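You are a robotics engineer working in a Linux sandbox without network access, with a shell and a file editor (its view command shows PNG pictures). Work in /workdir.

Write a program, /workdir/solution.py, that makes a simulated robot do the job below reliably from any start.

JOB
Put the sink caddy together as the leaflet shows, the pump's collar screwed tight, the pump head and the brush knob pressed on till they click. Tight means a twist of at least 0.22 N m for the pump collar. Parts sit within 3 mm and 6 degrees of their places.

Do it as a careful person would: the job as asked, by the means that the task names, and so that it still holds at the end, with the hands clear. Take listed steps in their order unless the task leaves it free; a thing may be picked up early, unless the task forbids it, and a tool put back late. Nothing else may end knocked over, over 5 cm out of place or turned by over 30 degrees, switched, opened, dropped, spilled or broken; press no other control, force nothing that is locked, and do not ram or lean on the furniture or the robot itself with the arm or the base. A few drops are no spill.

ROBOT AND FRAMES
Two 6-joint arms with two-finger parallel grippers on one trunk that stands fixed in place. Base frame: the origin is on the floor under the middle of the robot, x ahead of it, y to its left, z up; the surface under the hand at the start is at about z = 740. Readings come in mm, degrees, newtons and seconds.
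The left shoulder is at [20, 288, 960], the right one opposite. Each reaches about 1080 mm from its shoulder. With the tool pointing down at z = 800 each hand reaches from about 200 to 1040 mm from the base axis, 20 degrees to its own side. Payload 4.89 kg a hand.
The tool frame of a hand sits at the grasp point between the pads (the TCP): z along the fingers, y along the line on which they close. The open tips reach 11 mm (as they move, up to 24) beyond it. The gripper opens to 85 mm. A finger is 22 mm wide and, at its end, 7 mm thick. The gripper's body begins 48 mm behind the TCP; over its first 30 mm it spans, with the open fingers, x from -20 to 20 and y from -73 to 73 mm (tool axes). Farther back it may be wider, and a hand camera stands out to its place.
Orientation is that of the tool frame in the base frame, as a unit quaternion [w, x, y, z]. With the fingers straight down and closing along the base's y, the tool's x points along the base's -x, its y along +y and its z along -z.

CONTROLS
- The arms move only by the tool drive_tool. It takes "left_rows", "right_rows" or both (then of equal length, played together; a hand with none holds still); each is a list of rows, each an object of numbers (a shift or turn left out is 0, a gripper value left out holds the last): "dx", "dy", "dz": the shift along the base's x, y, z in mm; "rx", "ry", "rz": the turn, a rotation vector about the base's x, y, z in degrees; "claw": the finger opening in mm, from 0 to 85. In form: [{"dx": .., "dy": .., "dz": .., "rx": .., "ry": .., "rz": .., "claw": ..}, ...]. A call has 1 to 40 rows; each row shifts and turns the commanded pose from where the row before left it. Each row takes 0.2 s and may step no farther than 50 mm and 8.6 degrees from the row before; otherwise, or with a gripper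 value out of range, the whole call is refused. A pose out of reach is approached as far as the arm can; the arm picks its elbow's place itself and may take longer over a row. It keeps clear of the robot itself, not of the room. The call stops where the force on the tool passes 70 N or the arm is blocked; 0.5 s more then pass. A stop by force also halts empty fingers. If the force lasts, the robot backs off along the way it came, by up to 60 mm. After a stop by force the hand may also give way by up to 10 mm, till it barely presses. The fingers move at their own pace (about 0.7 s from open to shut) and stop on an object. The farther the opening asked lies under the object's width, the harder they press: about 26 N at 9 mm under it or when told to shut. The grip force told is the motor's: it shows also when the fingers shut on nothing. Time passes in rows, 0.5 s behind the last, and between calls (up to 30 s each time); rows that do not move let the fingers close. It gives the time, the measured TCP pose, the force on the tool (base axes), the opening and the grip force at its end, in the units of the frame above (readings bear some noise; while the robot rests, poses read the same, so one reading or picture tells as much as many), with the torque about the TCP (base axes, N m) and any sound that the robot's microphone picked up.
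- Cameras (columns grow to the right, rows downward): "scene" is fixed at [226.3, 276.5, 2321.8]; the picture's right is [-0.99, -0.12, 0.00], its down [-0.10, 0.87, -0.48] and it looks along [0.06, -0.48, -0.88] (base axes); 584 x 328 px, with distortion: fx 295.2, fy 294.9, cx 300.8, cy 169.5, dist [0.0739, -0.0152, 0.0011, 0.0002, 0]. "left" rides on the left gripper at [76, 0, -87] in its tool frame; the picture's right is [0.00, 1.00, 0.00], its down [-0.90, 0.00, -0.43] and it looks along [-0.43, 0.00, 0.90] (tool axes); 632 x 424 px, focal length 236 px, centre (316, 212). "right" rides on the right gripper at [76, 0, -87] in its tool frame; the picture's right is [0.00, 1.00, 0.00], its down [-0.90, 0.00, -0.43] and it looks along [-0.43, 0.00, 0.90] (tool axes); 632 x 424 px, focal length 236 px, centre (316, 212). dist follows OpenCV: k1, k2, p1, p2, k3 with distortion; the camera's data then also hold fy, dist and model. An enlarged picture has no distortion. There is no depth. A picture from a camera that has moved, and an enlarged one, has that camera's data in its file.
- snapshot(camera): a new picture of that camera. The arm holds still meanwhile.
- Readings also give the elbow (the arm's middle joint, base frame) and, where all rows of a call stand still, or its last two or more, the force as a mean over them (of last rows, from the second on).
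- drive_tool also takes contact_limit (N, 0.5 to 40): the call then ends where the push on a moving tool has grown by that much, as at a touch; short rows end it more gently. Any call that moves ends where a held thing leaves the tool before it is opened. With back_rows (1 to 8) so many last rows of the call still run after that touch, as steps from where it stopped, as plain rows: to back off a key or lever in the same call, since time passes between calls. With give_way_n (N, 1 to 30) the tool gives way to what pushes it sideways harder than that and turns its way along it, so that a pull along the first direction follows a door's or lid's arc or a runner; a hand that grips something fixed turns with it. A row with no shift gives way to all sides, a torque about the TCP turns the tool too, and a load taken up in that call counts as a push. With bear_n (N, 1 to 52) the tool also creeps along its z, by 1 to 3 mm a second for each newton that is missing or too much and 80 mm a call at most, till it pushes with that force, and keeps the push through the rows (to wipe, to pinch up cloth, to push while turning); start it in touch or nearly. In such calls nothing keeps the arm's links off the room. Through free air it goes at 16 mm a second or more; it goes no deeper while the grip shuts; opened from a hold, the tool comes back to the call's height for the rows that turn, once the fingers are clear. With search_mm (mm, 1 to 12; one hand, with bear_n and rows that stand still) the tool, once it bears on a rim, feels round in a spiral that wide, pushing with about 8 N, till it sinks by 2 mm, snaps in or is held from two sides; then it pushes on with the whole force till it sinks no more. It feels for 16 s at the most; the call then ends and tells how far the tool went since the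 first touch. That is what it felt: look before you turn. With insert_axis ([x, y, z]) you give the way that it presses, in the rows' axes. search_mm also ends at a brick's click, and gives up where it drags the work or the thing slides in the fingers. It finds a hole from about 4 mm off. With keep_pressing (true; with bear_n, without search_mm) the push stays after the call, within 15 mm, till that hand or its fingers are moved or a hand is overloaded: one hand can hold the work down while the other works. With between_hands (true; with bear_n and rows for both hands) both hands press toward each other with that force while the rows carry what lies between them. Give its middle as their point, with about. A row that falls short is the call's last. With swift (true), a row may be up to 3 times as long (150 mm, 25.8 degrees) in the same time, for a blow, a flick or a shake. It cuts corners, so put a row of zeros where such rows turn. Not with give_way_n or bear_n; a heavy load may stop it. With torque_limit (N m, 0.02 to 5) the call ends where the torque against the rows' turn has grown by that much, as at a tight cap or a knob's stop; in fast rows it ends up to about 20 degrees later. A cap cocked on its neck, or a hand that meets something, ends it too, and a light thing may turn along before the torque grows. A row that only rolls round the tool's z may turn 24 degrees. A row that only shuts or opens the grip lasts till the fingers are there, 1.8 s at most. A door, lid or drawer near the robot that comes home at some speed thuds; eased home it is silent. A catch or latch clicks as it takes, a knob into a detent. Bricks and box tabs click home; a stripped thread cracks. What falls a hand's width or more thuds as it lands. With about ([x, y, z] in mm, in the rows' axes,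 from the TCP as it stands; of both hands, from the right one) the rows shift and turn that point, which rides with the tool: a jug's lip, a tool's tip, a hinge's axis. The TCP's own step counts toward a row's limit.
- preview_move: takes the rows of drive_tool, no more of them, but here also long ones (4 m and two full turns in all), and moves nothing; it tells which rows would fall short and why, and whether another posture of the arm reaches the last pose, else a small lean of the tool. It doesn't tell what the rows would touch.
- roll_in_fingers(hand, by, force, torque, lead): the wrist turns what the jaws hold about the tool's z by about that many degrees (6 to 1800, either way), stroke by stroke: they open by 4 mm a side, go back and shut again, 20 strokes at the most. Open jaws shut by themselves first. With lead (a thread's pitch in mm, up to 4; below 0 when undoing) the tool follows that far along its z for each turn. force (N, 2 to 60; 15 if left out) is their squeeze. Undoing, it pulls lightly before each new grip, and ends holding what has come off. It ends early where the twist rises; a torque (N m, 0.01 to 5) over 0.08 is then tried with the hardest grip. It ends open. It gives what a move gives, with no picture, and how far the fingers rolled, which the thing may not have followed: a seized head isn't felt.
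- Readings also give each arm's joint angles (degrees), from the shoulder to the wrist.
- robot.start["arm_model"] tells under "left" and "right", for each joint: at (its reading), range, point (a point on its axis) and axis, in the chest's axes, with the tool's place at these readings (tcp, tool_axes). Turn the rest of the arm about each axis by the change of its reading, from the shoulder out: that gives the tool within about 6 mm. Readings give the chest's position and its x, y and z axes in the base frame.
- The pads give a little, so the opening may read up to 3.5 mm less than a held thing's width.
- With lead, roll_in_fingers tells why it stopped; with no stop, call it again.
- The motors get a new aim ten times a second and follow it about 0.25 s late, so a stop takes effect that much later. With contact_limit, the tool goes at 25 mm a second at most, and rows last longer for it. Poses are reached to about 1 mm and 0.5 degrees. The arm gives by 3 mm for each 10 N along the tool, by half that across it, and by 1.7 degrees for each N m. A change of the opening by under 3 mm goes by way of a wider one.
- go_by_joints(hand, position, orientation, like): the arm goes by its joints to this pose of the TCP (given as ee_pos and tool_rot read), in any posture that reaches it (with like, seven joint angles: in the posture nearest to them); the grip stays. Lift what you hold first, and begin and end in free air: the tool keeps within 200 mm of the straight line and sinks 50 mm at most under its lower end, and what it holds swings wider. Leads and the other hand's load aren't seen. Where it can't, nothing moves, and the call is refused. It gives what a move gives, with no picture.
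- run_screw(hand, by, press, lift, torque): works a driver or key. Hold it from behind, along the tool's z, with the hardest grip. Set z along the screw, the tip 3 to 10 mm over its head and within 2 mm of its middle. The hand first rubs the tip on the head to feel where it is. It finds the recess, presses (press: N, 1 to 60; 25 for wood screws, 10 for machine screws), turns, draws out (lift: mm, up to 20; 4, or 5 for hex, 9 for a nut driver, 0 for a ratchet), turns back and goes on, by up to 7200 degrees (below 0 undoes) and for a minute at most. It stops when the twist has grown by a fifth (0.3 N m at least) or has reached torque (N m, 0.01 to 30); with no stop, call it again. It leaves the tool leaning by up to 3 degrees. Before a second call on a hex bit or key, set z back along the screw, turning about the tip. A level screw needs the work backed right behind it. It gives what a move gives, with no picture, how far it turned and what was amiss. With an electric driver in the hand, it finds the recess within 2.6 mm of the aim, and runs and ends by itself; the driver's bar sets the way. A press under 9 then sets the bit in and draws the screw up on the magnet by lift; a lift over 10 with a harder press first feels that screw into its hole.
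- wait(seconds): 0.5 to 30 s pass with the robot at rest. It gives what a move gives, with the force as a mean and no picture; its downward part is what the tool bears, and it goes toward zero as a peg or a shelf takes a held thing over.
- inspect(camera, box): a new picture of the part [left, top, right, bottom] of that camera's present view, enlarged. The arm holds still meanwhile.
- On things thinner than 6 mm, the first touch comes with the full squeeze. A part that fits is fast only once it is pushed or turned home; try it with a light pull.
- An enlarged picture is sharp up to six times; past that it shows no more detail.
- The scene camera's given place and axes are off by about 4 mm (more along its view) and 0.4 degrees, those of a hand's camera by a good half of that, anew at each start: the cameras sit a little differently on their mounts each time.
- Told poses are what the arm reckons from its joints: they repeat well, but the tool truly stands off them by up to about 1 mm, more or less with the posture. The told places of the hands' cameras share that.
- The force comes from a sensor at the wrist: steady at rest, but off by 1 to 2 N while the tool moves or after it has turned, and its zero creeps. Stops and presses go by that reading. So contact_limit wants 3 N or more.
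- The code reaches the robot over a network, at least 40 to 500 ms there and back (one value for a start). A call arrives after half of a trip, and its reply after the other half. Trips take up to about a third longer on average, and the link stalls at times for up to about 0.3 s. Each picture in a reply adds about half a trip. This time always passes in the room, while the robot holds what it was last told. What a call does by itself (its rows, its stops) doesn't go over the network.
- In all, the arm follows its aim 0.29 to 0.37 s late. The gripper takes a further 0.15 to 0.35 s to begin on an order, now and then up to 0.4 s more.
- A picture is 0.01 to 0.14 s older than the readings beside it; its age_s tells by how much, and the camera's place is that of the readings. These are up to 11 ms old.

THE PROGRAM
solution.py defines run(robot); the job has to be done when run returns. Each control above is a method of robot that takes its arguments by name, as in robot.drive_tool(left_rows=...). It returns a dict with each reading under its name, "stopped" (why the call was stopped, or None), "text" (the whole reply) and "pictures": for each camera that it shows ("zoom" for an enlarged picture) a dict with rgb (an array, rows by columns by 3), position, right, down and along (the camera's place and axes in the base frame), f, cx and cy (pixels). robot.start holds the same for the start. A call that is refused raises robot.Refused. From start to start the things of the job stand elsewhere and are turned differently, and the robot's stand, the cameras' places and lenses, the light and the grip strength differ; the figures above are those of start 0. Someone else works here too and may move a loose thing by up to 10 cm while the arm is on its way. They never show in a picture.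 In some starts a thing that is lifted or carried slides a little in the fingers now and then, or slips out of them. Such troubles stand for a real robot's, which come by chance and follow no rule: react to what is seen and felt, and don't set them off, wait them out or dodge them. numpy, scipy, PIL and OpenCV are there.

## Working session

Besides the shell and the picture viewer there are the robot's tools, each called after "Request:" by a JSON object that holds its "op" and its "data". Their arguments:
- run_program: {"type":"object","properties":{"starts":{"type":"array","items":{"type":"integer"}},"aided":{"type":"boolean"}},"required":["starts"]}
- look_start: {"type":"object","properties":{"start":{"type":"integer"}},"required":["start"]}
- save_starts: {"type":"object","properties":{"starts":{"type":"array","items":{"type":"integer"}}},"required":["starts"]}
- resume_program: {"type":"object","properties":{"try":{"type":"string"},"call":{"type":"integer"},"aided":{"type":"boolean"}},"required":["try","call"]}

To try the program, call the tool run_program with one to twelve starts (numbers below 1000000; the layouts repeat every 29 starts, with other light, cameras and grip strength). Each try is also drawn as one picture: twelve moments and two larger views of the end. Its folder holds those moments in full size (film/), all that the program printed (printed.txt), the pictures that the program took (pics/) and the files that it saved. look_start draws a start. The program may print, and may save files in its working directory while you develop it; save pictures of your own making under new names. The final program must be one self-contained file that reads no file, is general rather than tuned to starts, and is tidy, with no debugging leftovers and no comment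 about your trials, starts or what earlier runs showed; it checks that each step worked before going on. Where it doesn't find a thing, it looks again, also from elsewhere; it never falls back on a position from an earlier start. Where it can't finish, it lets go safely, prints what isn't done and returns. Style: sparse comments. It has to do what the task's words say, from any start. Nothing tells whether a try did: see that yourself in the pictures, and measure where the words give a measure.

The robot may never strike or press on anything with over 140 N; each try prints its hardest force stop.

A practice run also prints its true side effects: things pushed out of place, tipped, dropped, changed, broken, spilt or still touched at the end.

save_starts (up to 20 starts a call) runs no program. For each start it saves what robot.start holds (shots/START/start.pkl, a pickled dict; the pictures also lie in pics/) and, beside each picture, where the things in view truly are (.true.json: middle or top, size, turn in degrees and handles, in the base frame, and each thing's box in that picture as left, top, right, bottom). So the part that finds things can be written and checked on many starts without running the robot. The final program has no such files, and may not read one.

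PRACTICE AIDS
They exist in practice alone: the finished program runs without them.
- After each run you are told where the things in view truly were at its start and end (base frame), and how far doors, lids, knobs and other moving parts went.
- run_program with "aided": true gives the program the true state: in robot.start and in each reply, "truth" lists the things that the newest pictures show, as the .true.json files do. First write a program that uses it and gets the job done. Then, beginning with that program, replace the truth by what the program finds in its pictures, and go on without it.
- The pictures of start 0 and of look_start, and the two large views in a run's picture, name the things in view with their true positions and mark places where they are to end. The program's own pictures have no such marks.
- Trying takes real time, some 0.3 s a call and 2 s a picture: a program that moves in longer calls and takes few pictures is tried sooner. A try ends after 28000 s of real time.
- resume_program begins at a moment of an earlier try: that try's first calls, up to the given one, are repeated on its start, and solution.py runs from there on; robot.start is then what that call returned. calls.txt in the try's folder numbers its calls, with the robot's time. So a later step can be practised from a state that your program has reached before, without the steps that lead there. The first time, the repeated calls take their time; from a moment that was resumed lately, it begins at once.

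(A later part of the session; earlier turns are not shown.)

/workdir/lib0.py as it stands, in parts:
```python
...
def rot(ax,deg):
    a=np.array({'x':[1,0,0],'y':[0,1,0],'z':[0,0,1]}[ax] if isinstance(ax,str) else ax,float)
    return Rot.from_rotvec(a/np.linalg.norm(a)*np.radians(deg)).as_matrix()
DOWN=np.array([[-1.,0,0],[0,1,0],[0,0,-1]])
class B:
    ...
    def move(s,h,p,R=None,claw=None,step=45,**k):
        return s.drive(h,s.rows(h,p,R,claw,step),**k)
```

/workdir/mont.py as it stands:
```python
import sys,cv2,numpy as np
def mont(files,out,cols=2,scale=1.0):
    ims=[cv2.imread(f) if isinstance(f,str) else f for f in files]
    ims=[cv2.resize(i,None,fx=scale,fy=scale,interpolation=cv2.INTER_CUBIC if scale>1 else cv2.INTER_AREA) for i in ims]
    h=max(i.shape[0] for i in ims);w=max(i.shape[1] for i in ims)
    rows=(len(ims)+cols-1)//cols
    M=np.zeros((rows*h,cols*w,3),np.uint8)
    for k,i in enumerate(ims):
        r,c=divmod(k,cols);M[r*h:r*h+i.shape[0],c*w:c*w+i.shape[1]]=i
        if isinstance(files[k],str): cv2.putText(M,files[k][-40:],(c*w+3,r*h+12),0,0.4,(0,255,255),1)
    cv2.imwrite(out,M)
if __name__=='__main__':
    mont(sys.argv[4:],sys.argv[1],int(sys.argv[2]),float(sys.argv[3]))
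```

Request:
{"op": "run_program", "data": {"starts": [0], "aided": true}}

```text
start 0: the program ran to its end; ended at 3 s after 3 calls; force stops 0; side effects: none; picture: runs/004_start0/film.png
truly, at the start (base frame, mm): sink caddy middle [678.0, -229.0, 756.0], turned -104.0 degrees; drain grid middle [834.0, -409.0, 756.0], turned -70.0 degrees; sponge fin middle [817.0, 21.0, 799.0], turned -81.0 degrees; brush cup middle [875.0, -81.0, 758.0], turned -35.0 degrees; brush head middle [667.0, -421.0, 769.0], turned 61.0 degrees; soap bottle middle [655.0, -28.0, 794.0], turned 28.0 degrees; neck seal middle [953.0, 32.0, 744.0], turned -110.0 degrees; pump barrel middle [884.0, 32.0, 814.0], turned -81.0 degrees; pump spring middle [640.0, 125.0, 757.0], turned -82.0 degrees; pump piston middle [877.0, 175.0, 765.0], turned -44.0 degrees; brush knob middle [923.0, -238.0, 763.0], turned 117.0 degrees; pump collar middle [693.0, 105.0, 754.0], turned -39.0 degrees; pump head middle [784.0, -232.0, 751.0], turned 176.0 degrees; cracked seal middle [700.0, 370.0, 745.0], turned -90.0 degrees; parts rack middle [850.0, 52.0, 770.0], turned -81.0 degrees
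truly, at the end (base frame, mm): sink caddy middle [678.0, -229.0, 756.0], turned -104.0 degrees; drain grid middle [834.0, -409.0, 756.0], turned -70.0 degrees; sponge fin middle [817.0, 21.0, 799.0], turned -81.0 degrees; brush cup middle [875.0, -81.0, 758.0], turned -35.0 degrees; brush head middle [667.0, -421.0, 769.0], turned 61.0 degrees; soap bottle middle [655.0, -28.0, 794.0], turned 28.0 degrees; neck seal middle [953.0, 32.0, 744.0], turned -110.0 degrees; pump barrel middle [884.0, 32.0, 814.0], turned -81.0 degrees; pump spring middle [640.0, 125.0, 757.0], turned -82.0 degrees; pump piston middle [877.0, 175.0, 765.0], turned -44.0 degrees; brush knob middle [923.0, -238.0, 763.0], turned 117.0 degrees; pump collar middle [693.0, 105.0, 754.0], turned -39.0 degrees; pump head middle [784.0, -232.0, 751.0], turned 176.0 degrees; parts rack middle [850.0, 52.0, 770.0], turned -81.0 degrees; leaflet middle [1095.0, -215.0, 873.0], turned -92.0 degrees; cracked seal middle [700.0, 370.0, 745.0], turned -90.0 degrees
': [240.0, 84.0, 32.0], 'yaw': -104.0, 'tilt': 0, 'foot_top_z': [740.0, 772.0]}, {'name': 'drain grid', 'centre': [834.0, -409.0, 756.0], 'size': [80.0, 64.0, 32.0], 'yaw': -70.0, 'tilt': 0, 'foot_top_z': [740.0, 772.0]}, {'name': 'sponge fin', 'centre': [817.0, 21.0, 799.0], 'size': [6.0, 60.0, 75.0], 'yaw': -81.0, 'tilt': 0, 'foot_top_z': [762.0, 837.0]}, {'name': 'brush cup', 'centre': [875.0, -81.0, 758.0], 'size': [56.0, 56.0, 36.0], 'yaw': -35.0, 'tilt': 0, 'foot_top_z': [740.0, 776.0]}, {'name': 'brush head', 'centre': [667.0, -421.0, 769.0], 'size': [45.0, 45.0, 58.0], 'yaw': 61.0, 'tilt': 0, 'foot_top_z': [740.0, 798.0]}, {'name': 'soap bottle', 'centre': [655.0, -28.0, 794.0], 'size': [52.0, 52.0, 108.0], 'yaw': 28.0, 'tilt': 0, 'foot_top_z':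 [740.0, 848.0]}, {'name': 'neck seal', 'centre': [953.0, 32.0, 744.0], 'size': [28.0, 28.0, 8.0], 'yaw': -110.0, 'tilt': 0, 'foot_top_z': [740.0, 748.0]}, {'name': 'pump barrel', 'centre': [884.0, 32.0, 814.0], 'size': [28.0, 28.0, 104.0], 'yaw': -81.0, 'tilt': 0, 'foot_top_z': [762.0, 866.0]}, {'name': 'pump spring', 'centre': [640.0, 125.0, 757.0], 'size': [11.0, 11.0, 34.0], 'yaw': -82.0, 'tilt': 0, 'foot_top_z': [740.0, 774.0]}, {'name': 'pump piston', 'centre': [877.0, 175.0, 765.0], 'size': [13.0, 13.0, 50.0], 'yaw': -44.0, 'tilt': 0, 'foot_top_z': [740.0, 790.0]}, {'name': 'brush knob', 'centre': [923.0, -238.0, 763.0], 'size': [36.0, 36.0, 46.0], 'yaw': 117.0, 'tilt': 0, 'foot_top_z': [740.0, 786.0]}, {'name': 'pump collar', 'centre': [693.0, 105.0, 754.0], 'size': [37.0, 37.0, 29.0], 'yaw': -39.0, 'tilt': 0, 'foot_top_z': [740.0, 769.0]}, {'name': 'pump head', 'centre': [784.0, -232.0, 751.0], 'size': [26.0, 53.0, 22.0], 'yaw': 176.0, 'tilt': 0, 'foot_top_z': [740.0, 762.0]}, {'name': 'parts rack', 'centre': [850.0, 52.0, 770.0], 'size': [110.0, 120.0, 60.0], 'yaw': -81.0, 'tilt': 0, 'foot_top_z': [740.0, 800.0]}, {'name': 'leaflet', 'centre': [1095.0, -215.0, 873.0], 'size': [420.0, 193.0, 265.0], 'yaw': -92.0, 'tilt': 0, 'foot_top_z': [740.0, 1005.0]}, {'name': 'cracked seal', 'centre': [700.0, 370.0, 745.0], 'size': [51.0, 51.0, 10.0], 'yaw': -90.0, 'tilt': 0, 'foot_top_z': [740.0, 750.0]}]
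1.41 times; it has an f, cx and cy of its own {'position': array([ 663.2, -148.3, 1017.3]), 'right': array([ 1.9e-03,  1.0e+00, -9.0e-04]), 'down': array([2.496e-01, 4.000e-04, 9.683e-01]), 'along': array([ 0.9683, -0.0021, -0.2496]), 'f': 333.0, 'cx': 317.4, 'cy': 299.6, 'age_s': 0.093, 'rgb': (424, 632, 3)}
```

```bash
cd /workdir; ls -R runs/004_start0; cut -c1-600 runs/004_start0/printed.txt; cat runs/004_start0/calls.txt
```

```text
runs/004_start0:
calls.txt
film
film.png
pics
printed.txt
solution.py

runs/004_start0/film:
00_0s.png
01_0s.png
02_0s.png
03_0s.png
04_0s.png
05_0s.png
06_3s.png
07_3s.png
08_3s.png
09_3s.png
10_3s.png
11_3s.png

runs/004_start0/pics:
000_left.json
000_left.png
000_right.json
000_right.png
000_scene.json
000_scene.png
002_right.json
002_right.png
003_zoom.json
003_zoom.png
[{'name': 'sink caddy', 'centre': [678.0, -229.0, 756.0], 'size': [240.0, 84.0, 32.0], 'yaw': -104.0, 'tilt': 0, 'foot_top_z': [740.0, 772.0]}, {'name': 'drain grid', 'centre': [834.0, -409.0, 756.0], 'size': [80.0, 64.0, 32.0], 'yaw': -70.0, 'tilt': 0, 'foot_top_z': [740.0, 772.0]}, {'name': 'sponge fin', 'centre': [817.0, 21.0, 799.0], 'size': [6.0, 60.0, 75.0], 'yaw': -81.0, 'tilt': 0, 'foot_top_z': [762.0, 837.0]}, {'name': 'brush cup', 'centre': [875.0, -81.0, 758.0], 'size': [56.0, 56.0, 36.0], 'yaw': -35.0, 'tilt': 0, 'foot_top_z': [740.0, 776.0]}, {'name': 'brush head', 'centre': [667.
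1.6979820728302002 time_s: 2.2
left_ee_pos: [545.3, 133.0, 1049.1]
left_tool_rot: [0.001, 0.0, 1.0, 0.0]
left_ft_force: [0.5, 0.0, -0.3]
left_moment: [0.01, 0.07, 0.0]
left_grip_width: 85.2
left_grip_force: 0.1
left_joint angles: [16.8, 8.9, 0.0, 94.2, 103.2, 90.0, 16.8]
left_elbow: [121.1, 394.1, 1380.1]
right_ee_pos: [779.8, -149.5, 1019.9]
right_tool_rot: [0.422, 0.0, 0.907, -0.001]
right_ft_force: [-2.2, -0.7, 0.5]
right_moment: [-0.05, -0.2, 0.03]
right_grip_width: 85.2
right_grip_force: 0.0
right_joint angles: [13.9, 28.6, 0.0, 97.9, 175.4, 100.7, 9.0]
right_elbow: [256.0, -364.2, 1332.9]
right joints allow a turn about the tool's z of: [160.0, -180.0]
chest position: [-0.1, 0.2, 960.1]
chest axes: [[1.0, 0.0001, 0.0], [-0.0001, 1.0, 0.0], [0.0, 0.0, 1.0]] dict_keys(['stopped', 'text', 'time_s', 'left_ee_pos', 'left_tool_rot', 'left_ft_force', 'left_moment', 'left_grip_width', 'left_grip_force', 'left_joint angles', 'left_elbow', 'right_ee_pos', 'right_tool_rot', 'right_ft_force', 'right_moment', 'right_grip_width', 'right_grip_force', 'right_joint angles', 'right_elbow', "right joints allow a turn about the tool's z of", 'chest position', 'chest axes', 'truth', 'pictures']) dict_keys([])
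taken [{'name': 'sink caddy', 'centre': [678.0, -229.0, 756.0], 'size': [240.0, 84.0, 32.0], 'yaw': -104.0, 'tilt': 0, 'foot_top_z': [740.0, 772.0]}, {'name': 'drain grid', 'centre': [834.0, -409.0, 756.0], 'size': [80.0, 64.0, 32.0], 'yaw': -70.0, 'tilt': 0, 'foot_top_z': [740.0, 772.0]}, {'name': 'sponge fin', 'centre': [817.0, 21.0, 799.0], 'size': [6.0, 60.0, 75.0], 'yaw': -81.0, 'tilt': 0, 'foot_top_z': [762.0, 837.0]}, {'name': 'brush cup', 'centre': [875.0, -81.0, 758.0], 'size': [56.0, 56.0, 36.0], 'yaw': -35.0, 'tilt': 0, 'foot_top_z': [740.0, 776.0]}, {'name': 'brush head', 'centre':
1.41 times; it has an f, cx and cy of its own {'position': array([ 663.2, -148.3, 1017.3]), 'right': array([ 1.9e-03,  1.0e+00, -9.0e-04]), 'down': array([2.496e-01, 4.000e-04, 9.683e-01]), 'along': array([ 0.9683, -0.0021, -0.2496]), 'f': 333.0, 'cx': 317.4, 'cy': 299.6, 'age_s': 0.093, 'rgb': (424, 632, 3)}
1 2.2 s drive_tool
2 2.4 s snapshot
3 2.5 s inspect
```

View /workdir/runs/004_start0/film.png

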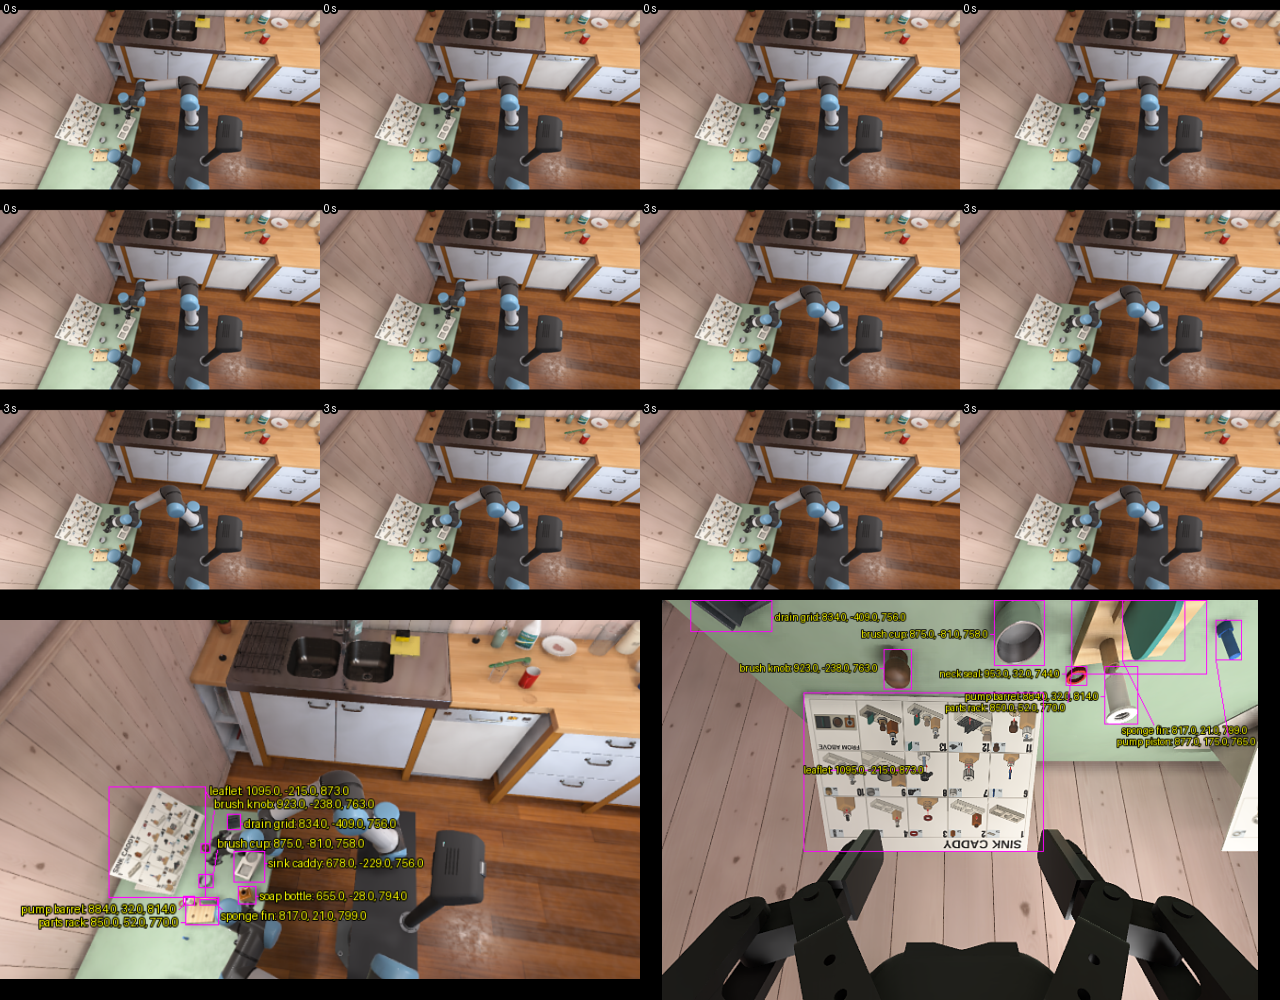

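```bash
cd /workdir; cat >> lib0.py <<'E'
def proj(c,P):
    d=np.atleast_2d(P)-np.array(c['position']); z=d@np.array(c['along'])
    return np.stack([c['cx']+c['f']*(d@np.array(c['right']))/z, c['cy']+c['f']*(d@np.array(c['down']))/z],-1)
def save(name,c,flip=True):
    im=c['rgb'][...,::-1]
    cv2.imwrite(name,im[::-1,::-1] if flip else im)
E
cat lib0.py > solution.py; cat >> solution.py <<'E'
def run(robot):
    b=B(robot)
    r=b.move('right',[860,-215,1040],rot('y',-42)@DOWN)
    c=robot.snapshot(camera='right')['pictures']['right']
    save('full.png',c)
    o=np.array([1095,-215,873.]); u=rot('z',-2)@np.array([0,-1,0.]); v=rot('z',-2)@np.array([193,0,265.]); v/=np.linalg.norm(v)
    for i,vv in enumerate([85,-10,-110]):
        for j,uu in enumerate([-140,-45,45,140]):
            P=[o+u*(uu+a)+v*(vv+bb) for a in(-70,70) for bb in(-55,55)]
            p=proj(c,P)
            z=robot.inspect(camera='right',box=[float(x) for x in (*p.min(0),*p.max(0))])['pictures']['zoom']
            save(f'leaf{i}{j}.png',z)
E
```

```text
(no output)
```

Request:
{"op": "run_program", "data": {"starts": [0], "aided": true}}

```text
start 0: the program ran to its end; ended at 4 s after 14 calls; force stops 0; side effects: none; picture: runs/005_start0/film.png
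truly, at the start (base frame, mm): sink caddy middle [678.0, -229.0, 756.0], turned -104.0 degrees; drain grid middle [834.0, -409.0, 756.0], turned -70.0 degrees; sponge fin middle [817.0, 21.0, 799.0], turned -81.0 degrees; brush cup middle [875.0, -81.0, 758.0], turned -35.0 degrees; brush head middle [667.0, -421.0, 769.0], turned 61.0 degrees; soap bottle middle [655.0, -28.0, 794.0], turned 28.0 degrees; neck seal middle [953.0, 32.0, 744.0], turned -110.0 degrees; pump barrel middle [884.0, 32.0, 814.0], turned -81.0 degrees; pump spring middle [640.0, 125.0, 757.0], turned -82.0 degrees; pump piston middle [877.0, 175.0, 765.0], turned -44.0 degrees; brush knob middle [923.0, -238.0, 763.0], turned 117.0 degrees; pump collar middle [693.0, 105.0, 754.0], turned -39.0 degrees; pump head middle [784.0, -232.0, 751.0], turned 176.0 degrees; cracked seal middle [700.0, 370.0, 745.0], turned -90.0 degrees; parts rack middle [850.0, 52.0, 770.0], turned -81.0 degrees
truly, at the end (base frame, mm): sink caddy middle [678.0, -229.0, 756.0], turned -104.0 degrees; drain grid middle [834.0, -409.0, 756.0], turned -70.0 degrees; sponge fin middle [817.0, 21.0, 799.0], turned -81.0 degrees; brush cup middle [875.0, -81.0, 758.0], turned -35.0 degrees; brush head middle [667.0, -421.0, 769.0], turned 61.0 degrees; soap bottle middle [655.0, -28.0, 794.0], turned 28.0 degrees; neck seal middle [953.0, 32.0, 744.0], turned -110.0 degrees; pump barrel middle [884.0, 32.0, 814.0], turned -81.0 degrees; pump spring middle [640.0, 125.0, 757.0], turned -82.0 degrees; pump piston middle [877.0, 175.0, 765.0], turned -44.0 degrees; brush knob middle [923.0, -238.0, 763.0], turned 117.0 degrees; pump collar middle [693.0, 105.0, 754.0], turned -39.0 degrees; pump head middle [784.0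, -232.0, 751.0], turned 176.0 degrees; leaflet middle [1095.0, -215.0, 873.0], turned -92.0 degrees; parts rack middle [850.0, 52.0, 770.0], turned -81.0 degrees; cracked seal middle [700.0, 370.0, 745.0], turned -90.0 degrees
```

```bash
cd /workdir; ls runs/005_start0; for i in 0 1 2; do python3 mont.py view/l$i.png 2 1.4 runs/005_start0/leaf$i?.png; done
```

```text
calls.txt
film
film.png
full.png
leaf00.png
leaf01.png
leaf02.png
leaf03.png
leaf10.png
leaf11.png
leaf12.png
leaf13.png
leaf20.png
leaf21.png
leaf22.png
leaf23.png
pics
printed.txt
solution.py
```

View /workdir/view/l0.png

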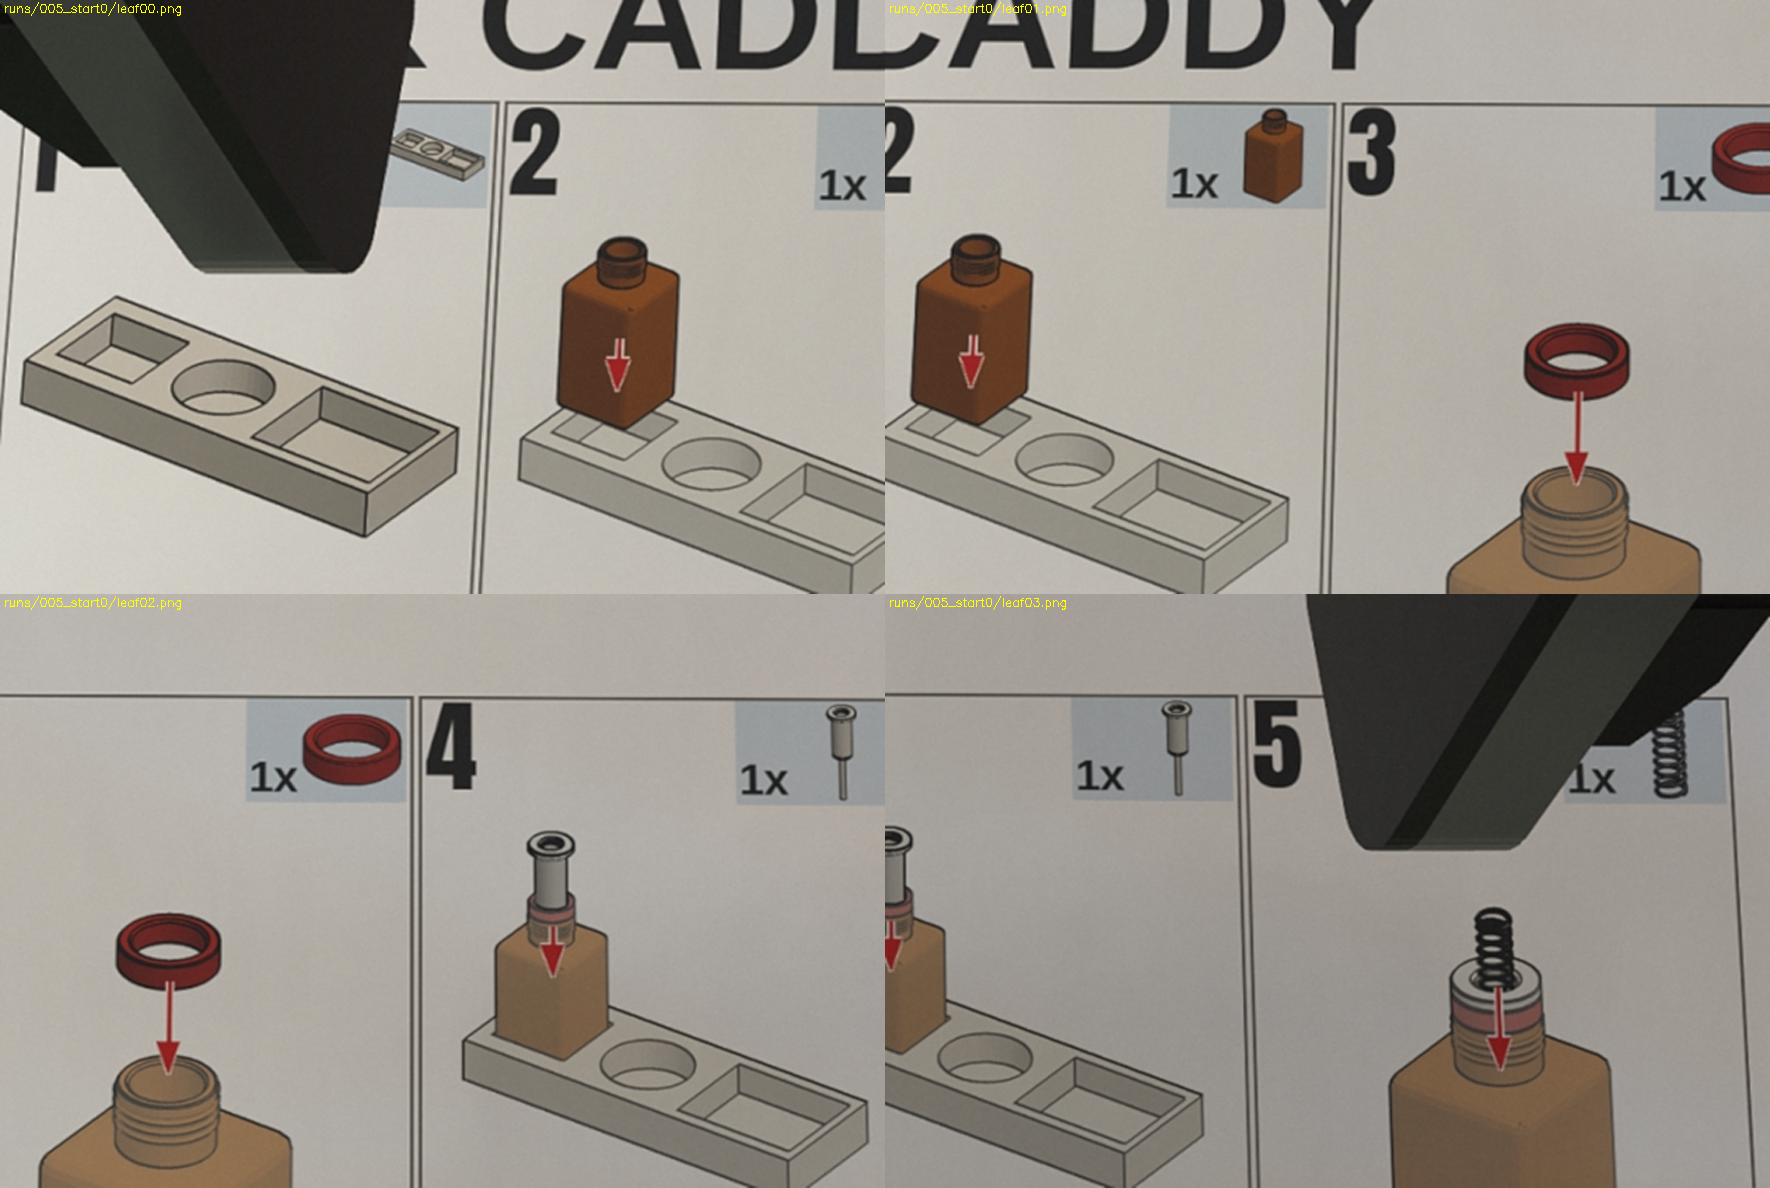

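View /workdir/view/l1.png

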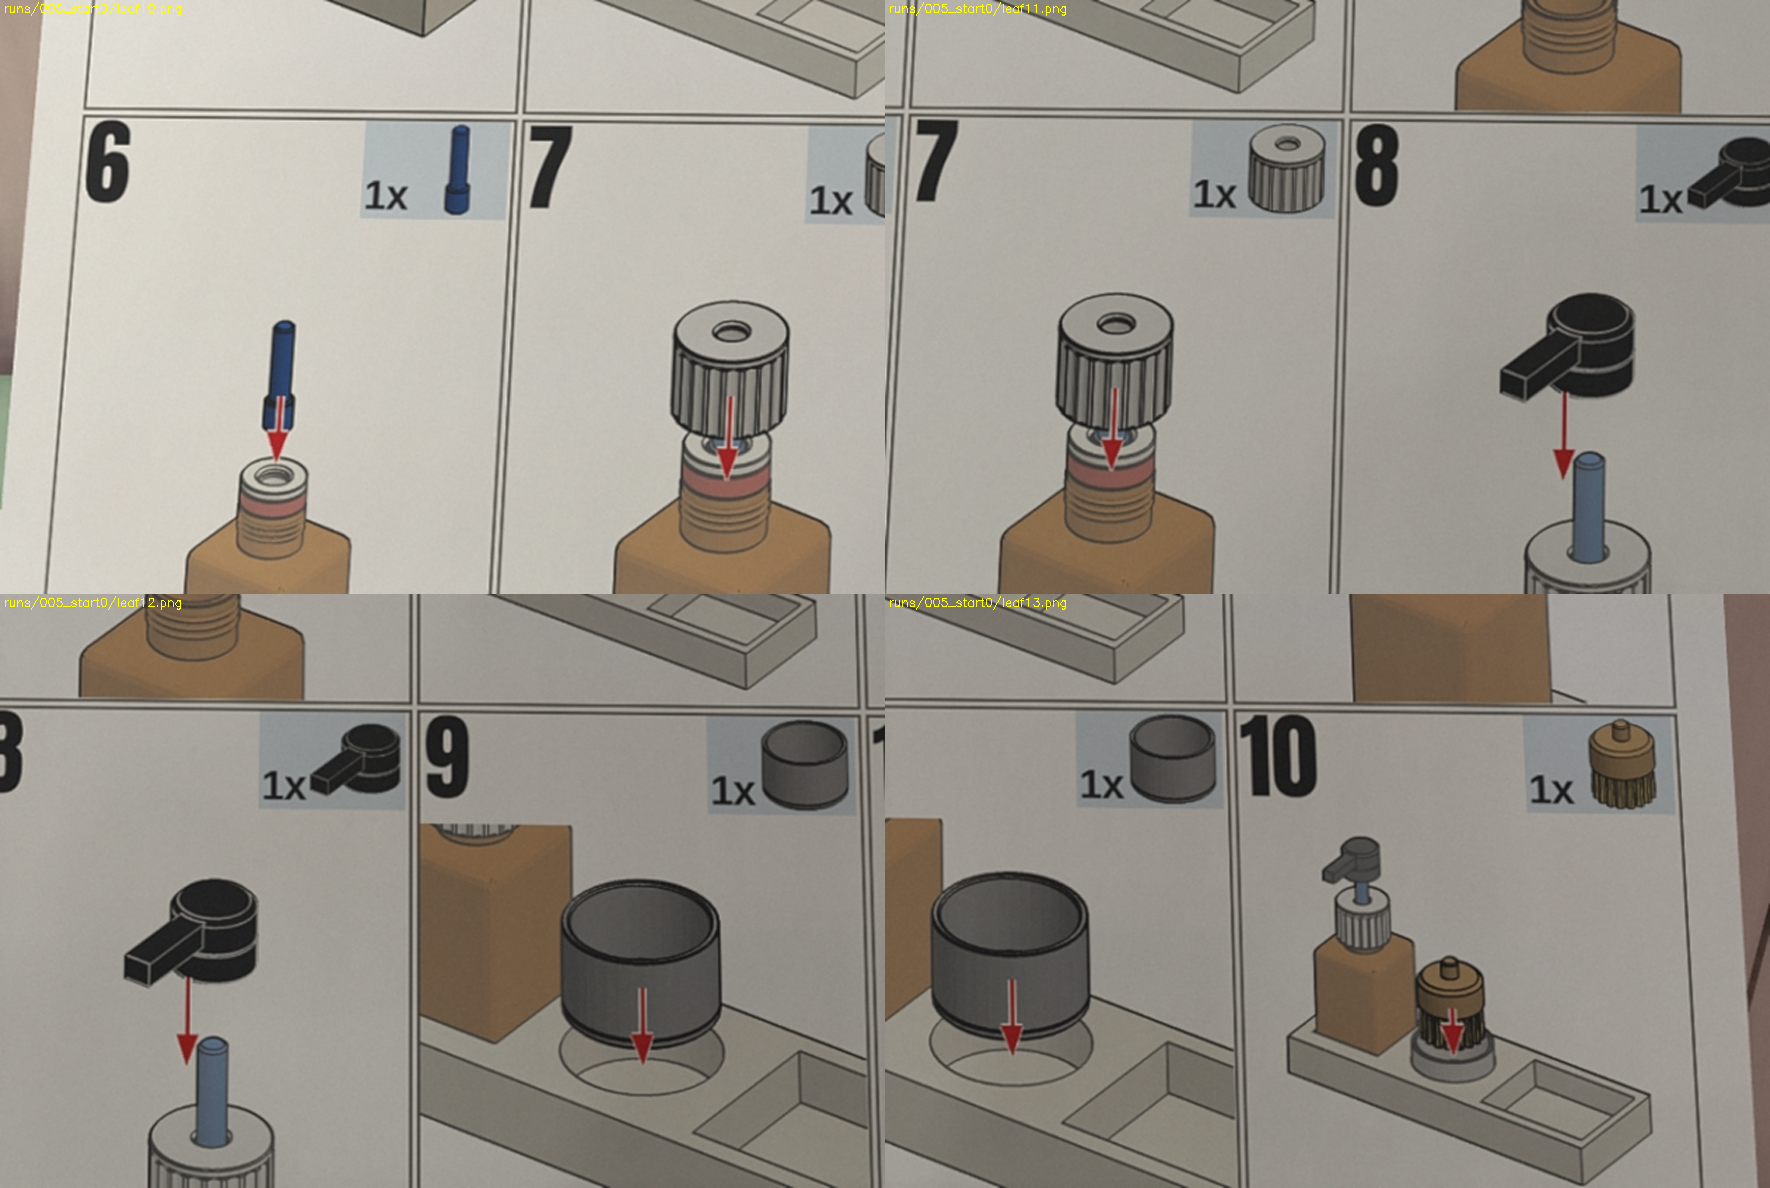

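View /workdir/view/l2.png

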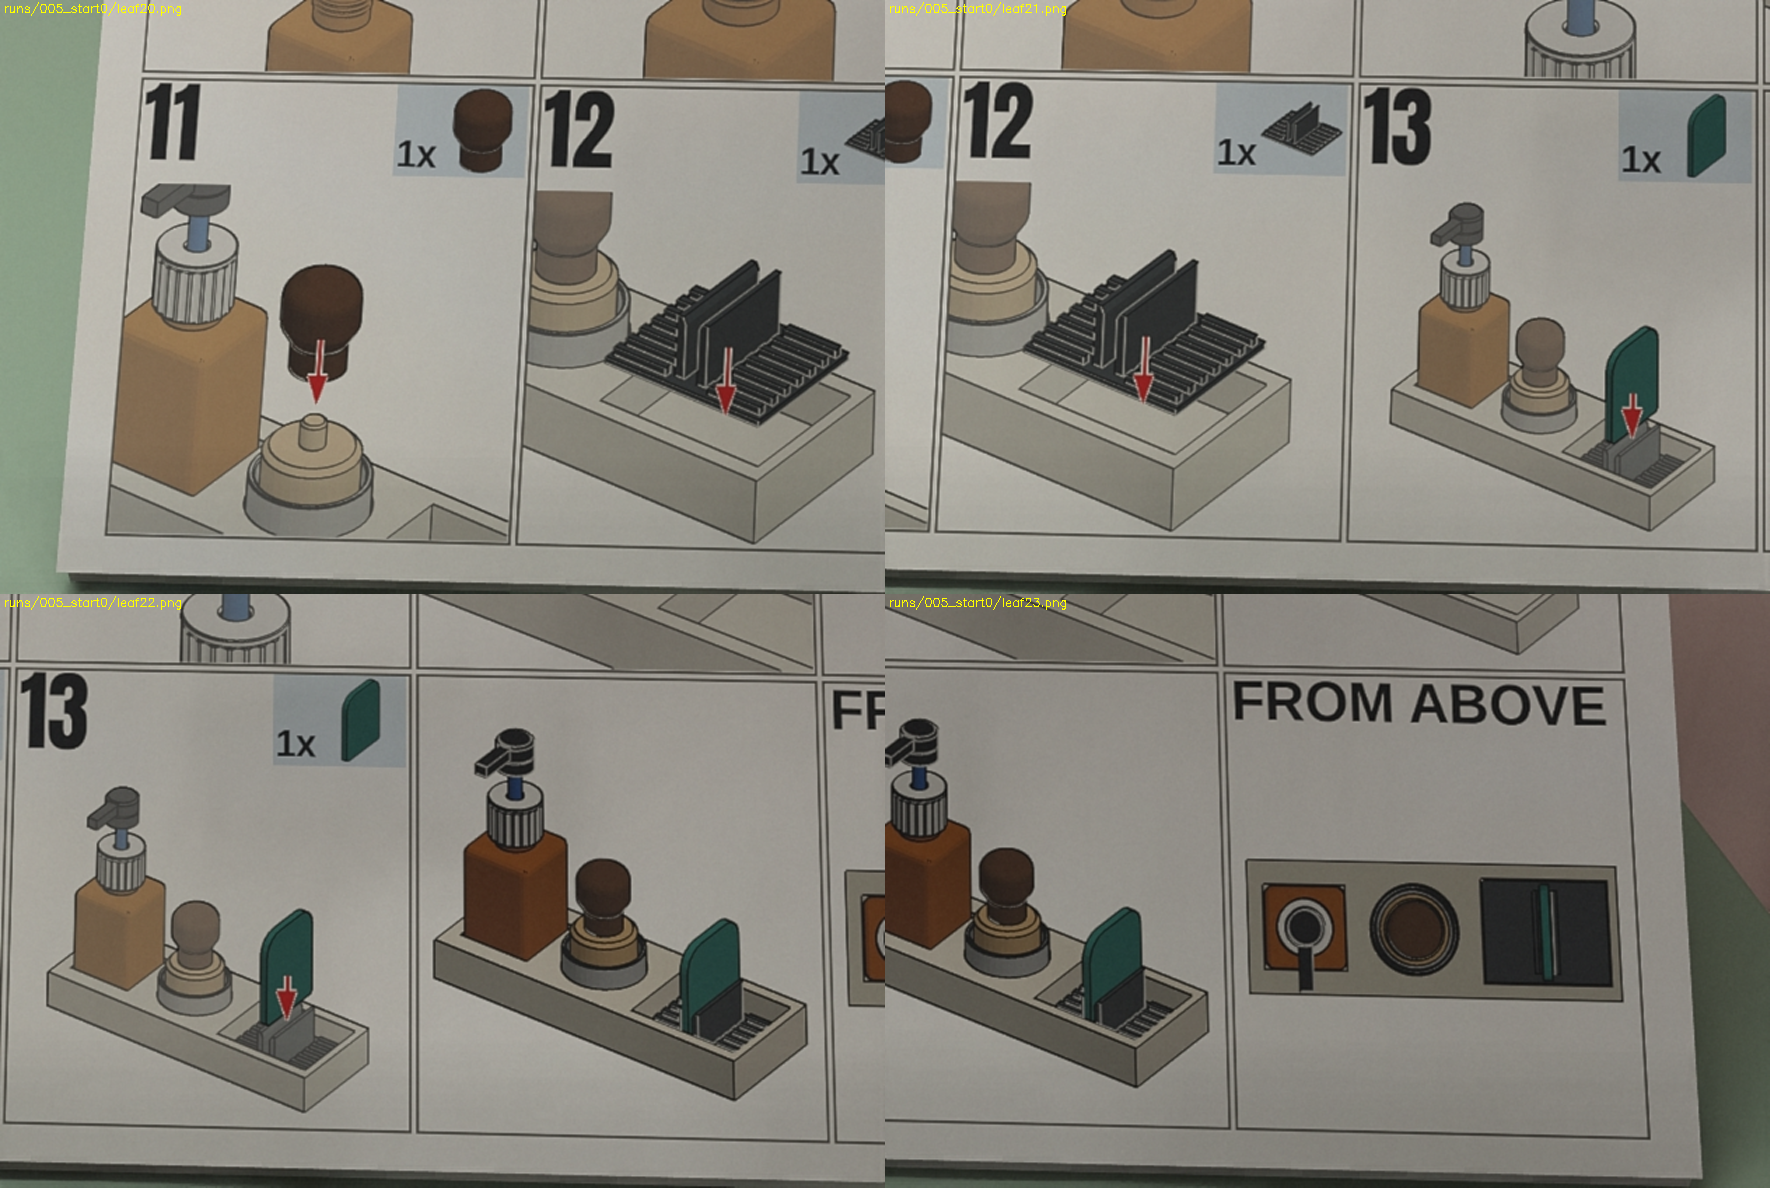

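Request:
{"op": "save_starts", "data": {"starts": [29,30,31,32,33,34,35,36,37,38,39,40,41,42,43,44,45,46,47,48]}}

```text
shots/29: start.pkl, pics/000_scene.true.json, pics/000_right.true.json, pics/000_left.true.json
shots/30: start.pkl, pics/000_scene.true.json, pics/000_right.true.json, pics/000_left.true.json
shots/31: start.pkl, pics/000_scene.true.json, pics/000_right.true.json, pics/000_left.true.json
shots/32: start.pkl, pics/000_scene.true.json, pics/000_right.true.json, pics/000_left.true.json
shots/33: start.pkl, pics/000_scene.true.json, pics/000_right.true.json, pics/000_left.true.json
shots/34: start.pkl, pics/000_scene.true.json, pics/000_right.true.json, pics/000_left.true.json
shots/35: start.pkl, pics/000_scene.true.json, pics/000_right.true.json, pics/000_left.true.json
shots/36: start.pkl, pics/000_scene.true.json, pics/000_right.true.json, pics/000_left.true.json
shots/37: start.pkl, pics/000_scene.true.json, pics/000_right.true.json, pics/000_left.true.json
shots/38: start.pkl, pics/000_scene.true.json, pics/000_right.true.json, pics/000_left.true.json
shots/39: start.pkl, pics/000_scene.true.json, pics/000_right.true.json, pics/000_left.true.json
shots/40: start.pkl, pics/000_scene.true.json, pics/000_right.true.json, pics/000_left.true.json
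shots/41: start.pkl, pics/000_scene.true.json, pics/000_right.true.json, pics/000_left.true.json
shots/42: start.pkl, pics/000_scene.true.json, pics/000_right.true.json, pics/000_left.true.json
shots/43: start.pkl, pics/000_scene.true.json, pics/000_right.true.json, pics/000_left.true.json
shots/44: start.pkl, pics/000_scene.true.json, pics/000_right.true.json, pics/000_left.true.json
shots/45: start.pkl, pics/000_scene.true.json, pics/000_right.true.json, pics/000_left.true.json
shots/46: start.pkl, pics/000_scene.true.json, pics/000_right.true.json, pics/000_left.true.json
shots/47: start.pkl, pics/000_scene.true.json, pics/000_right.true.json, pics/000_left.true.json
shots/48: start.pkl, pics/000_scene.true.json, pics/000_right.true.json, pics/000_left.true.json
```

Request:
{"op": "save_starts", "data": {"starts": [49,50,51,52,53,54,55,56,57,60,61,62,65,66,68,70,71,76,81,83]}}

```text
shots/49: start.pkl, pics/000_scene.true.json, pics/000_right.true.json, pics/000_left.true.json
shots/50: start.pkl, pics/000_scene.true.json, pics/000_right.true.json, pics/000_left.true.json
shots/51: start.pkl, pics/000_scene.true.json, pics/000_right.true.json, pics/000_left.true.json
shots/52: start.pkl, pics/000_scene.true.json, pics/000_right.true.json, pics/000_left.true.json
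shots/53: start.pkl, pics/000_scene.true.json, pics/000_right.true.json, pics/000_left.true.json
shots/54: start.pkl, pics/000_scene.true.json, pics/000_right.true.json, pics/000_left.true.json
shots/55: start.pkl, pics/000_scene.true.json, pics/000_right.true.json, pics/000_left.true.json
shots/56: start.pkl, pics/000_scene.true.json, pics/000_right.true.json, pics/000_left.true.json
shots/57: start.pkl, pics/000_scene.true.json, pics/000_right.true.json, pics/000_left.true.json
shots/60: start.pkl, pics/000_scene.true.json, pics/000_right.true.json, pics/000_left.true.json
shots/61: start.pkl, pics/000_scene.true.json, pics/000_right.true.json, pics/000_left.true.json
shots/62: start.pkl, pics/000_scene.true.json, pics/000_right.true.json, pics/000_left.true.json
shots/65: start.pkl, pics/000_scene.true.json, pics/000_right.true.json, pics/000_left.true.json
shots/66: start.pkl, pics/000_scene.true.json, pics/000_right.true.json, pics/000_left.true.json
shots/68: start.pkl, pics/000_scene.true.json, pics/000_right.true.json, pics/000_left.true.json
shots/70: start.pkl, pics/000_scene.true.json, pics/000_right.true.json, pics/000_left.true.json
shots/71: start.pkl, pics/000_scene.true.json, pics/000_right.true.json, pics/000_left.true.json
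shots/76: start.pkl, pics/000_scene.true.json, pics/000_right.true.json, pics/000_left.true.json
shots/81: start.pkl, pics/000_scene.true.json, pics/000_right.true.json, pics/000_left.true.json
shots/83: start.pkl, pics/000_scene.true.json, pics/000_right.true.json, pics/000_left.true.json
```

```bash
cd /workdir; cat > tr.py <<'E'
import json,glob,os
def load(s):
    d={}
    for c in ['scene','left','right']:
        for t in json.load(open(f'/workdir/shots/{s}/pics/000_{c}.true.json'))['things']:
            d[t['name']]=t
    return d
if __name__=='__main__':
  for s in sorted(map(int,os.listdir('shots')),key=lambda s:(s%29,s)):
    d=load(s)
    print(s%29,s,'caddy',d['sink caddy']['centre'][:2],d['sink caddy']['yaw'],'rack',d.get('parts rack',{}).get('centre'),[(n,t['centre'],t['yaw'],t['tilt']) for n,t in d.items() if t['tilt'] or t['foot_top_z'][0] not in (740,762)])
E
python3 tr.py
```

```text
0 0 caddy [678.0, -229.0] -104.0 rack [850.0, 52.0, 770.0] []
0 29 caddy [678.0, -229.0] -104.0 rack [850.0, 52.0, 770.0] []
1 1 caddy [763.0, -46.0] -91.0 rack None []
1 30 caddy [763.0, -46.0] -91.0 rack None []
2 2 caddy [780.0, -40.0] -90.0 rack [931.0, 129.0, 770.0] [('pump barrel', [908.0, 145.0, 772.0], 113.0, 87)]
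2 31 caddy [780.0, -40.0] -90.0 rack None [('pump barrel', [908.0, 145.0, 772.0], 113.0, 87)]
2 60 caddy [780.0, -40.0] -90.0 rack None [('pump barrel', [908.0, 145.0, 772.0], 113.0, 87)]
3 3 caddy [742.0, -136.0] -86.0 rack None [('pump barrel', [949.0, 105.0, 772.0], 52.0, 90)]
3 32 caddy [742.0, -136.0] -86.0 rack None [('pump barrel', [949.0, 105.0, 772.0], 52.0, 90)]
3 61 caddy [742.0, -136.0] -86.0 rack None [('pump barrel', [949.0, 105.0, 772.0], 52.0, 90)]
4 4 caddy [717.0, 27.0] 175.0 rack [826.0, 299.0, 770.0] [('pump barrel', [831.0, 335.0, 772.0], -115.0, 85)]
4 33 caddy [717.0, 27.0] 175.0 rack [826.0, 299.0, 770.0] [('pump barrel', [831.0, 335.0, 772.0], -115.0, 85)]
4 62 caddy [717.0, 27.0] 175.0 rack [826.0, 299.0, 770.0] [('pump barrel', [831.0, 335.0, 772.0], -115.0, 85)]
5 5 caddy [828.0, -124.0] -26.0 rack [789.0, 99.0, 770.0] []
5 34 caddy [828.0, -124.0] -26.0 rack [789.0, 99.0, 770.0] []
6 6 caddy [800.0, -29.0] -136.0 rack None []
6 35 caddy [800.0, -29.0] -136.0 rack None []
7 7 caddy [746.0, -19.0] 3.0 rack [860.0, 270.0, 770.0] [('pump barrel', [848.0, 283.0, 772.0], 77.0, 85)]
7 36 caddy [746.0, -19.0] 3.0 rack [860.0, 270.0, 770.0] [('pump barrel', [848.0, 283.0, 772.0], 77.0, 85)]
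7 65 caddy [746.0, -19.0] 3.0 rack [860.0, 270.0, 770.0] [('pump barrel', [848.0, 283.0, 772.0], 77.0, 85)]
8 8 caddy [817.0, -85.0] -10.0 rack [844.0, 166.0, 770.0] [('pump barrel', [867.0, 187.0, 772.0], 150.0, 90)]
8 37 caddy [817.0, -85.0] -10.0 rack [844.0, 166.0, 770.0] [('pump barrel', [867.0, 187.0, 772.0], 150.0, 90)]
8 66 caddy [817.0, -85.0] -10.0 rack None [('pump barrel', [867.0, 187.0, 772.0], 150.0, 90)]
9 9 caddy [780.0, -140.0] -90.0 rack None [('pump spring', [711.0, -36.0, 746.0], -109.0, 90)]
9 38 caddy [780.0, -140.0] -90.0 rack [906.0, 85.0, 770.0] [('pump spring', [711.0, -36.0, 746.0], -109.0, 90)]
10 10 caddy [750.0, -83.0] -96.0 rack [832.0, 164.0, 770.0] [('pump barrel', [830.0, 110.0, 772.0], 46.0, 90)]
10 39 caddy [750.0, -83.0] -96.0 rack [832.0, 164.0, 770.0] [('pump barrel', [830.0, 110.0, 772.0], 46.0, 90)]
10 68 caddy [750.0, -83.0] -96.0 rack [832.0, 164.0, 770.0] [('pump barrel', [830.0, 110.0, 772.0], 46.0, 90)]
11 11 caddy [813.0, -79.0] -102.0 rack [895.0, 119.0, 770.0] [('pump piston', [637.0, 122.0, 746.0], 99.0, 93)]
11 40 caddy [813.0, -79.0] -102.0 rack None [('pump piston', [637.0, 122.0, 746.0], 99.0, 93)]
12 12 caddy [612.0, 170.0] 105.0 rack [857.0, 214.0, 770.0] [('pump barrel', [887.0, 188.0, 772.0], -164.0, 85)]
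12 41 caddy [612.0, 170.0] 105.0 rack None [('pump barrel', [887.0, 188.0, 772.0], -164.0, 85)]
12 70 caddy [612.0, 170.0] 105.0 rack None [('pump barrel', [887.0, 188.0, 772.0], -164.0, 85)]
13 13 caddy [799.0, -138.0] -90.0 rack None [('pump barrel', [952.0, 181.0, 749.0], 84.0, 85)]
13 42 caddy [799.0, -138.0] -90.0 rack None [('pump barrel', [952.0, 181.0, 749.0], 84.0, 85)]
13 71 caddy [799.0, -138.0] -90.0 rack [875.0, 99.0, 770.0] [('pump barrel', [952.0, 181.0, 749.0], 84.0, 85)]
14 14 caddy [739.0, 44.0] 84.0 rack [772.0, 309.0, 770.0] []
14 43 caddy [739.0, 44.0] 84.0 rack [772.0, 309.0, 770.0] []
15 15 caddy [848.0, -70.0] 171.0 rack [896.0, 173.0, 770.0] []
15 44 caddy [848.0, -70.0] 171.0 rack [896.0, 173.0, 770.0] []
16 16 caddy [867.0, -254.0] -69.0 rack None []
16 45 caddy [867.0, -254.0] -69.0 rack [843.0, -10.0, 770.0] []
17 17 caddy [811.0, 22.0] -179.0 rack [794.0, 199.0, 770.0] []
17 46 caddy [811.0, 22.0] -179.0 rack [794.0, 199.0, 770.0] []
18 18 caddy [719.0, 19.0] 99.0 rack [876.0, 270.0, 770.0] [('pump barrel', [835.0, 319.0, 772.0], 78.0, 85)]
18 47 caddy [719.0, 19.0] 99.0 rack None [('pump barrel', [835.0, 319.0, 772.0], 78.0, 85)]
18 76 caddy [719.0, 19.0] 99.0 rack None [('pump barrel', [835.0, 319.0, 772.0], 78.0, 85)]
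19 19 caddy [757.0, 11.0] -93.0 rack [907.0, 230.0, 770.0] []
19 48 caddy [757.0, 11.0] -93.0 rack [907.0, 230.0, 770.0] []
20 20 caddy [680.0, -84.0] -89.0 rack None []
20 49 caddy [680.0, -84.0] -89.0 rack None []
21 21 caddy [850.0, -1.0] 0.0 rack [821.0, 173.0, 770.0] [('pump piston', [937.0, 144.0, 773.0], -16.0, 0)]
21 50 caddy [850.0, -1.0] 0.0 rack [821.0, 173.0, 770.0] [('pump piston', [937.0, 144.0, 773.0], -16.0, 0)]
22 22 caddy [743.0, 67.0] -141.0 rack None []
22 51 caddy [743.0, 67.0] -141.0 rack None []
23 23 caddy [856.0, -212.0] 6.0 rack None [('pump barrel', [934.0, 113.0, 773.0], 104.0, 113)]
23 52 caddy [856.0, -212.0] 6.0 rack [875.0, 114.0, 770.0] [('pump barrel', [934.0, 113.0, 773.0], 104.0, 113)]
23 81 caddy [856.0, -212.0] 6.0 rack [875.0, 114.0, 770.0] [('pump barrel', [934.0, 113.0, 773.0], 104.0, 113)]
24 24 caddy [788.0, -88.0] -86.0 rack [851.0, 116.0, 770.0] []
24 53 caddy [788.0, -88.0] -86.0 rack [851.0, 116.0, 770.0] []
25 25 caddy [760.0, -70.0] -93.0 rack [785.0, 184.0, 770.0] [('pump barrel', [792.0, 196.0, 772.0], 179.0, 90)]
25 54 caddy [760.0, -70.0] -93.0 rack [785.0, 184.0, 770.0] [('pump barrel', [792.0, 196.0, 772.0], 179.0, 90)]
25 83 caddy [760.0, -70.0] -93.0 rack [785.0, 184.0, 770.0] [('pump barrel', [792.0, 196.0, 772.0], 179.0, 90)]
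26 26 caddy [738.0, 39.0] -87.0 rack [826.0, 283.0, 770.0] []
26 55 caddy [738.0, 39.0] -87.0 rack [826.0, 283.0, 770.0] []
27 27 caddy [799.0, 16.0] -10.0 rack [807.0, 151.0, 770.0] []
27 56 caddy [799.0, 16.0] -10.0 rack [807.0, 151.0, 770.0] []
28 28 caddy [710.0, 72.0] -130.0 rack None []
28 57 caddy [710.0, 72.0] -130.0 rack [916.0, 199.0, 770.0] []
```

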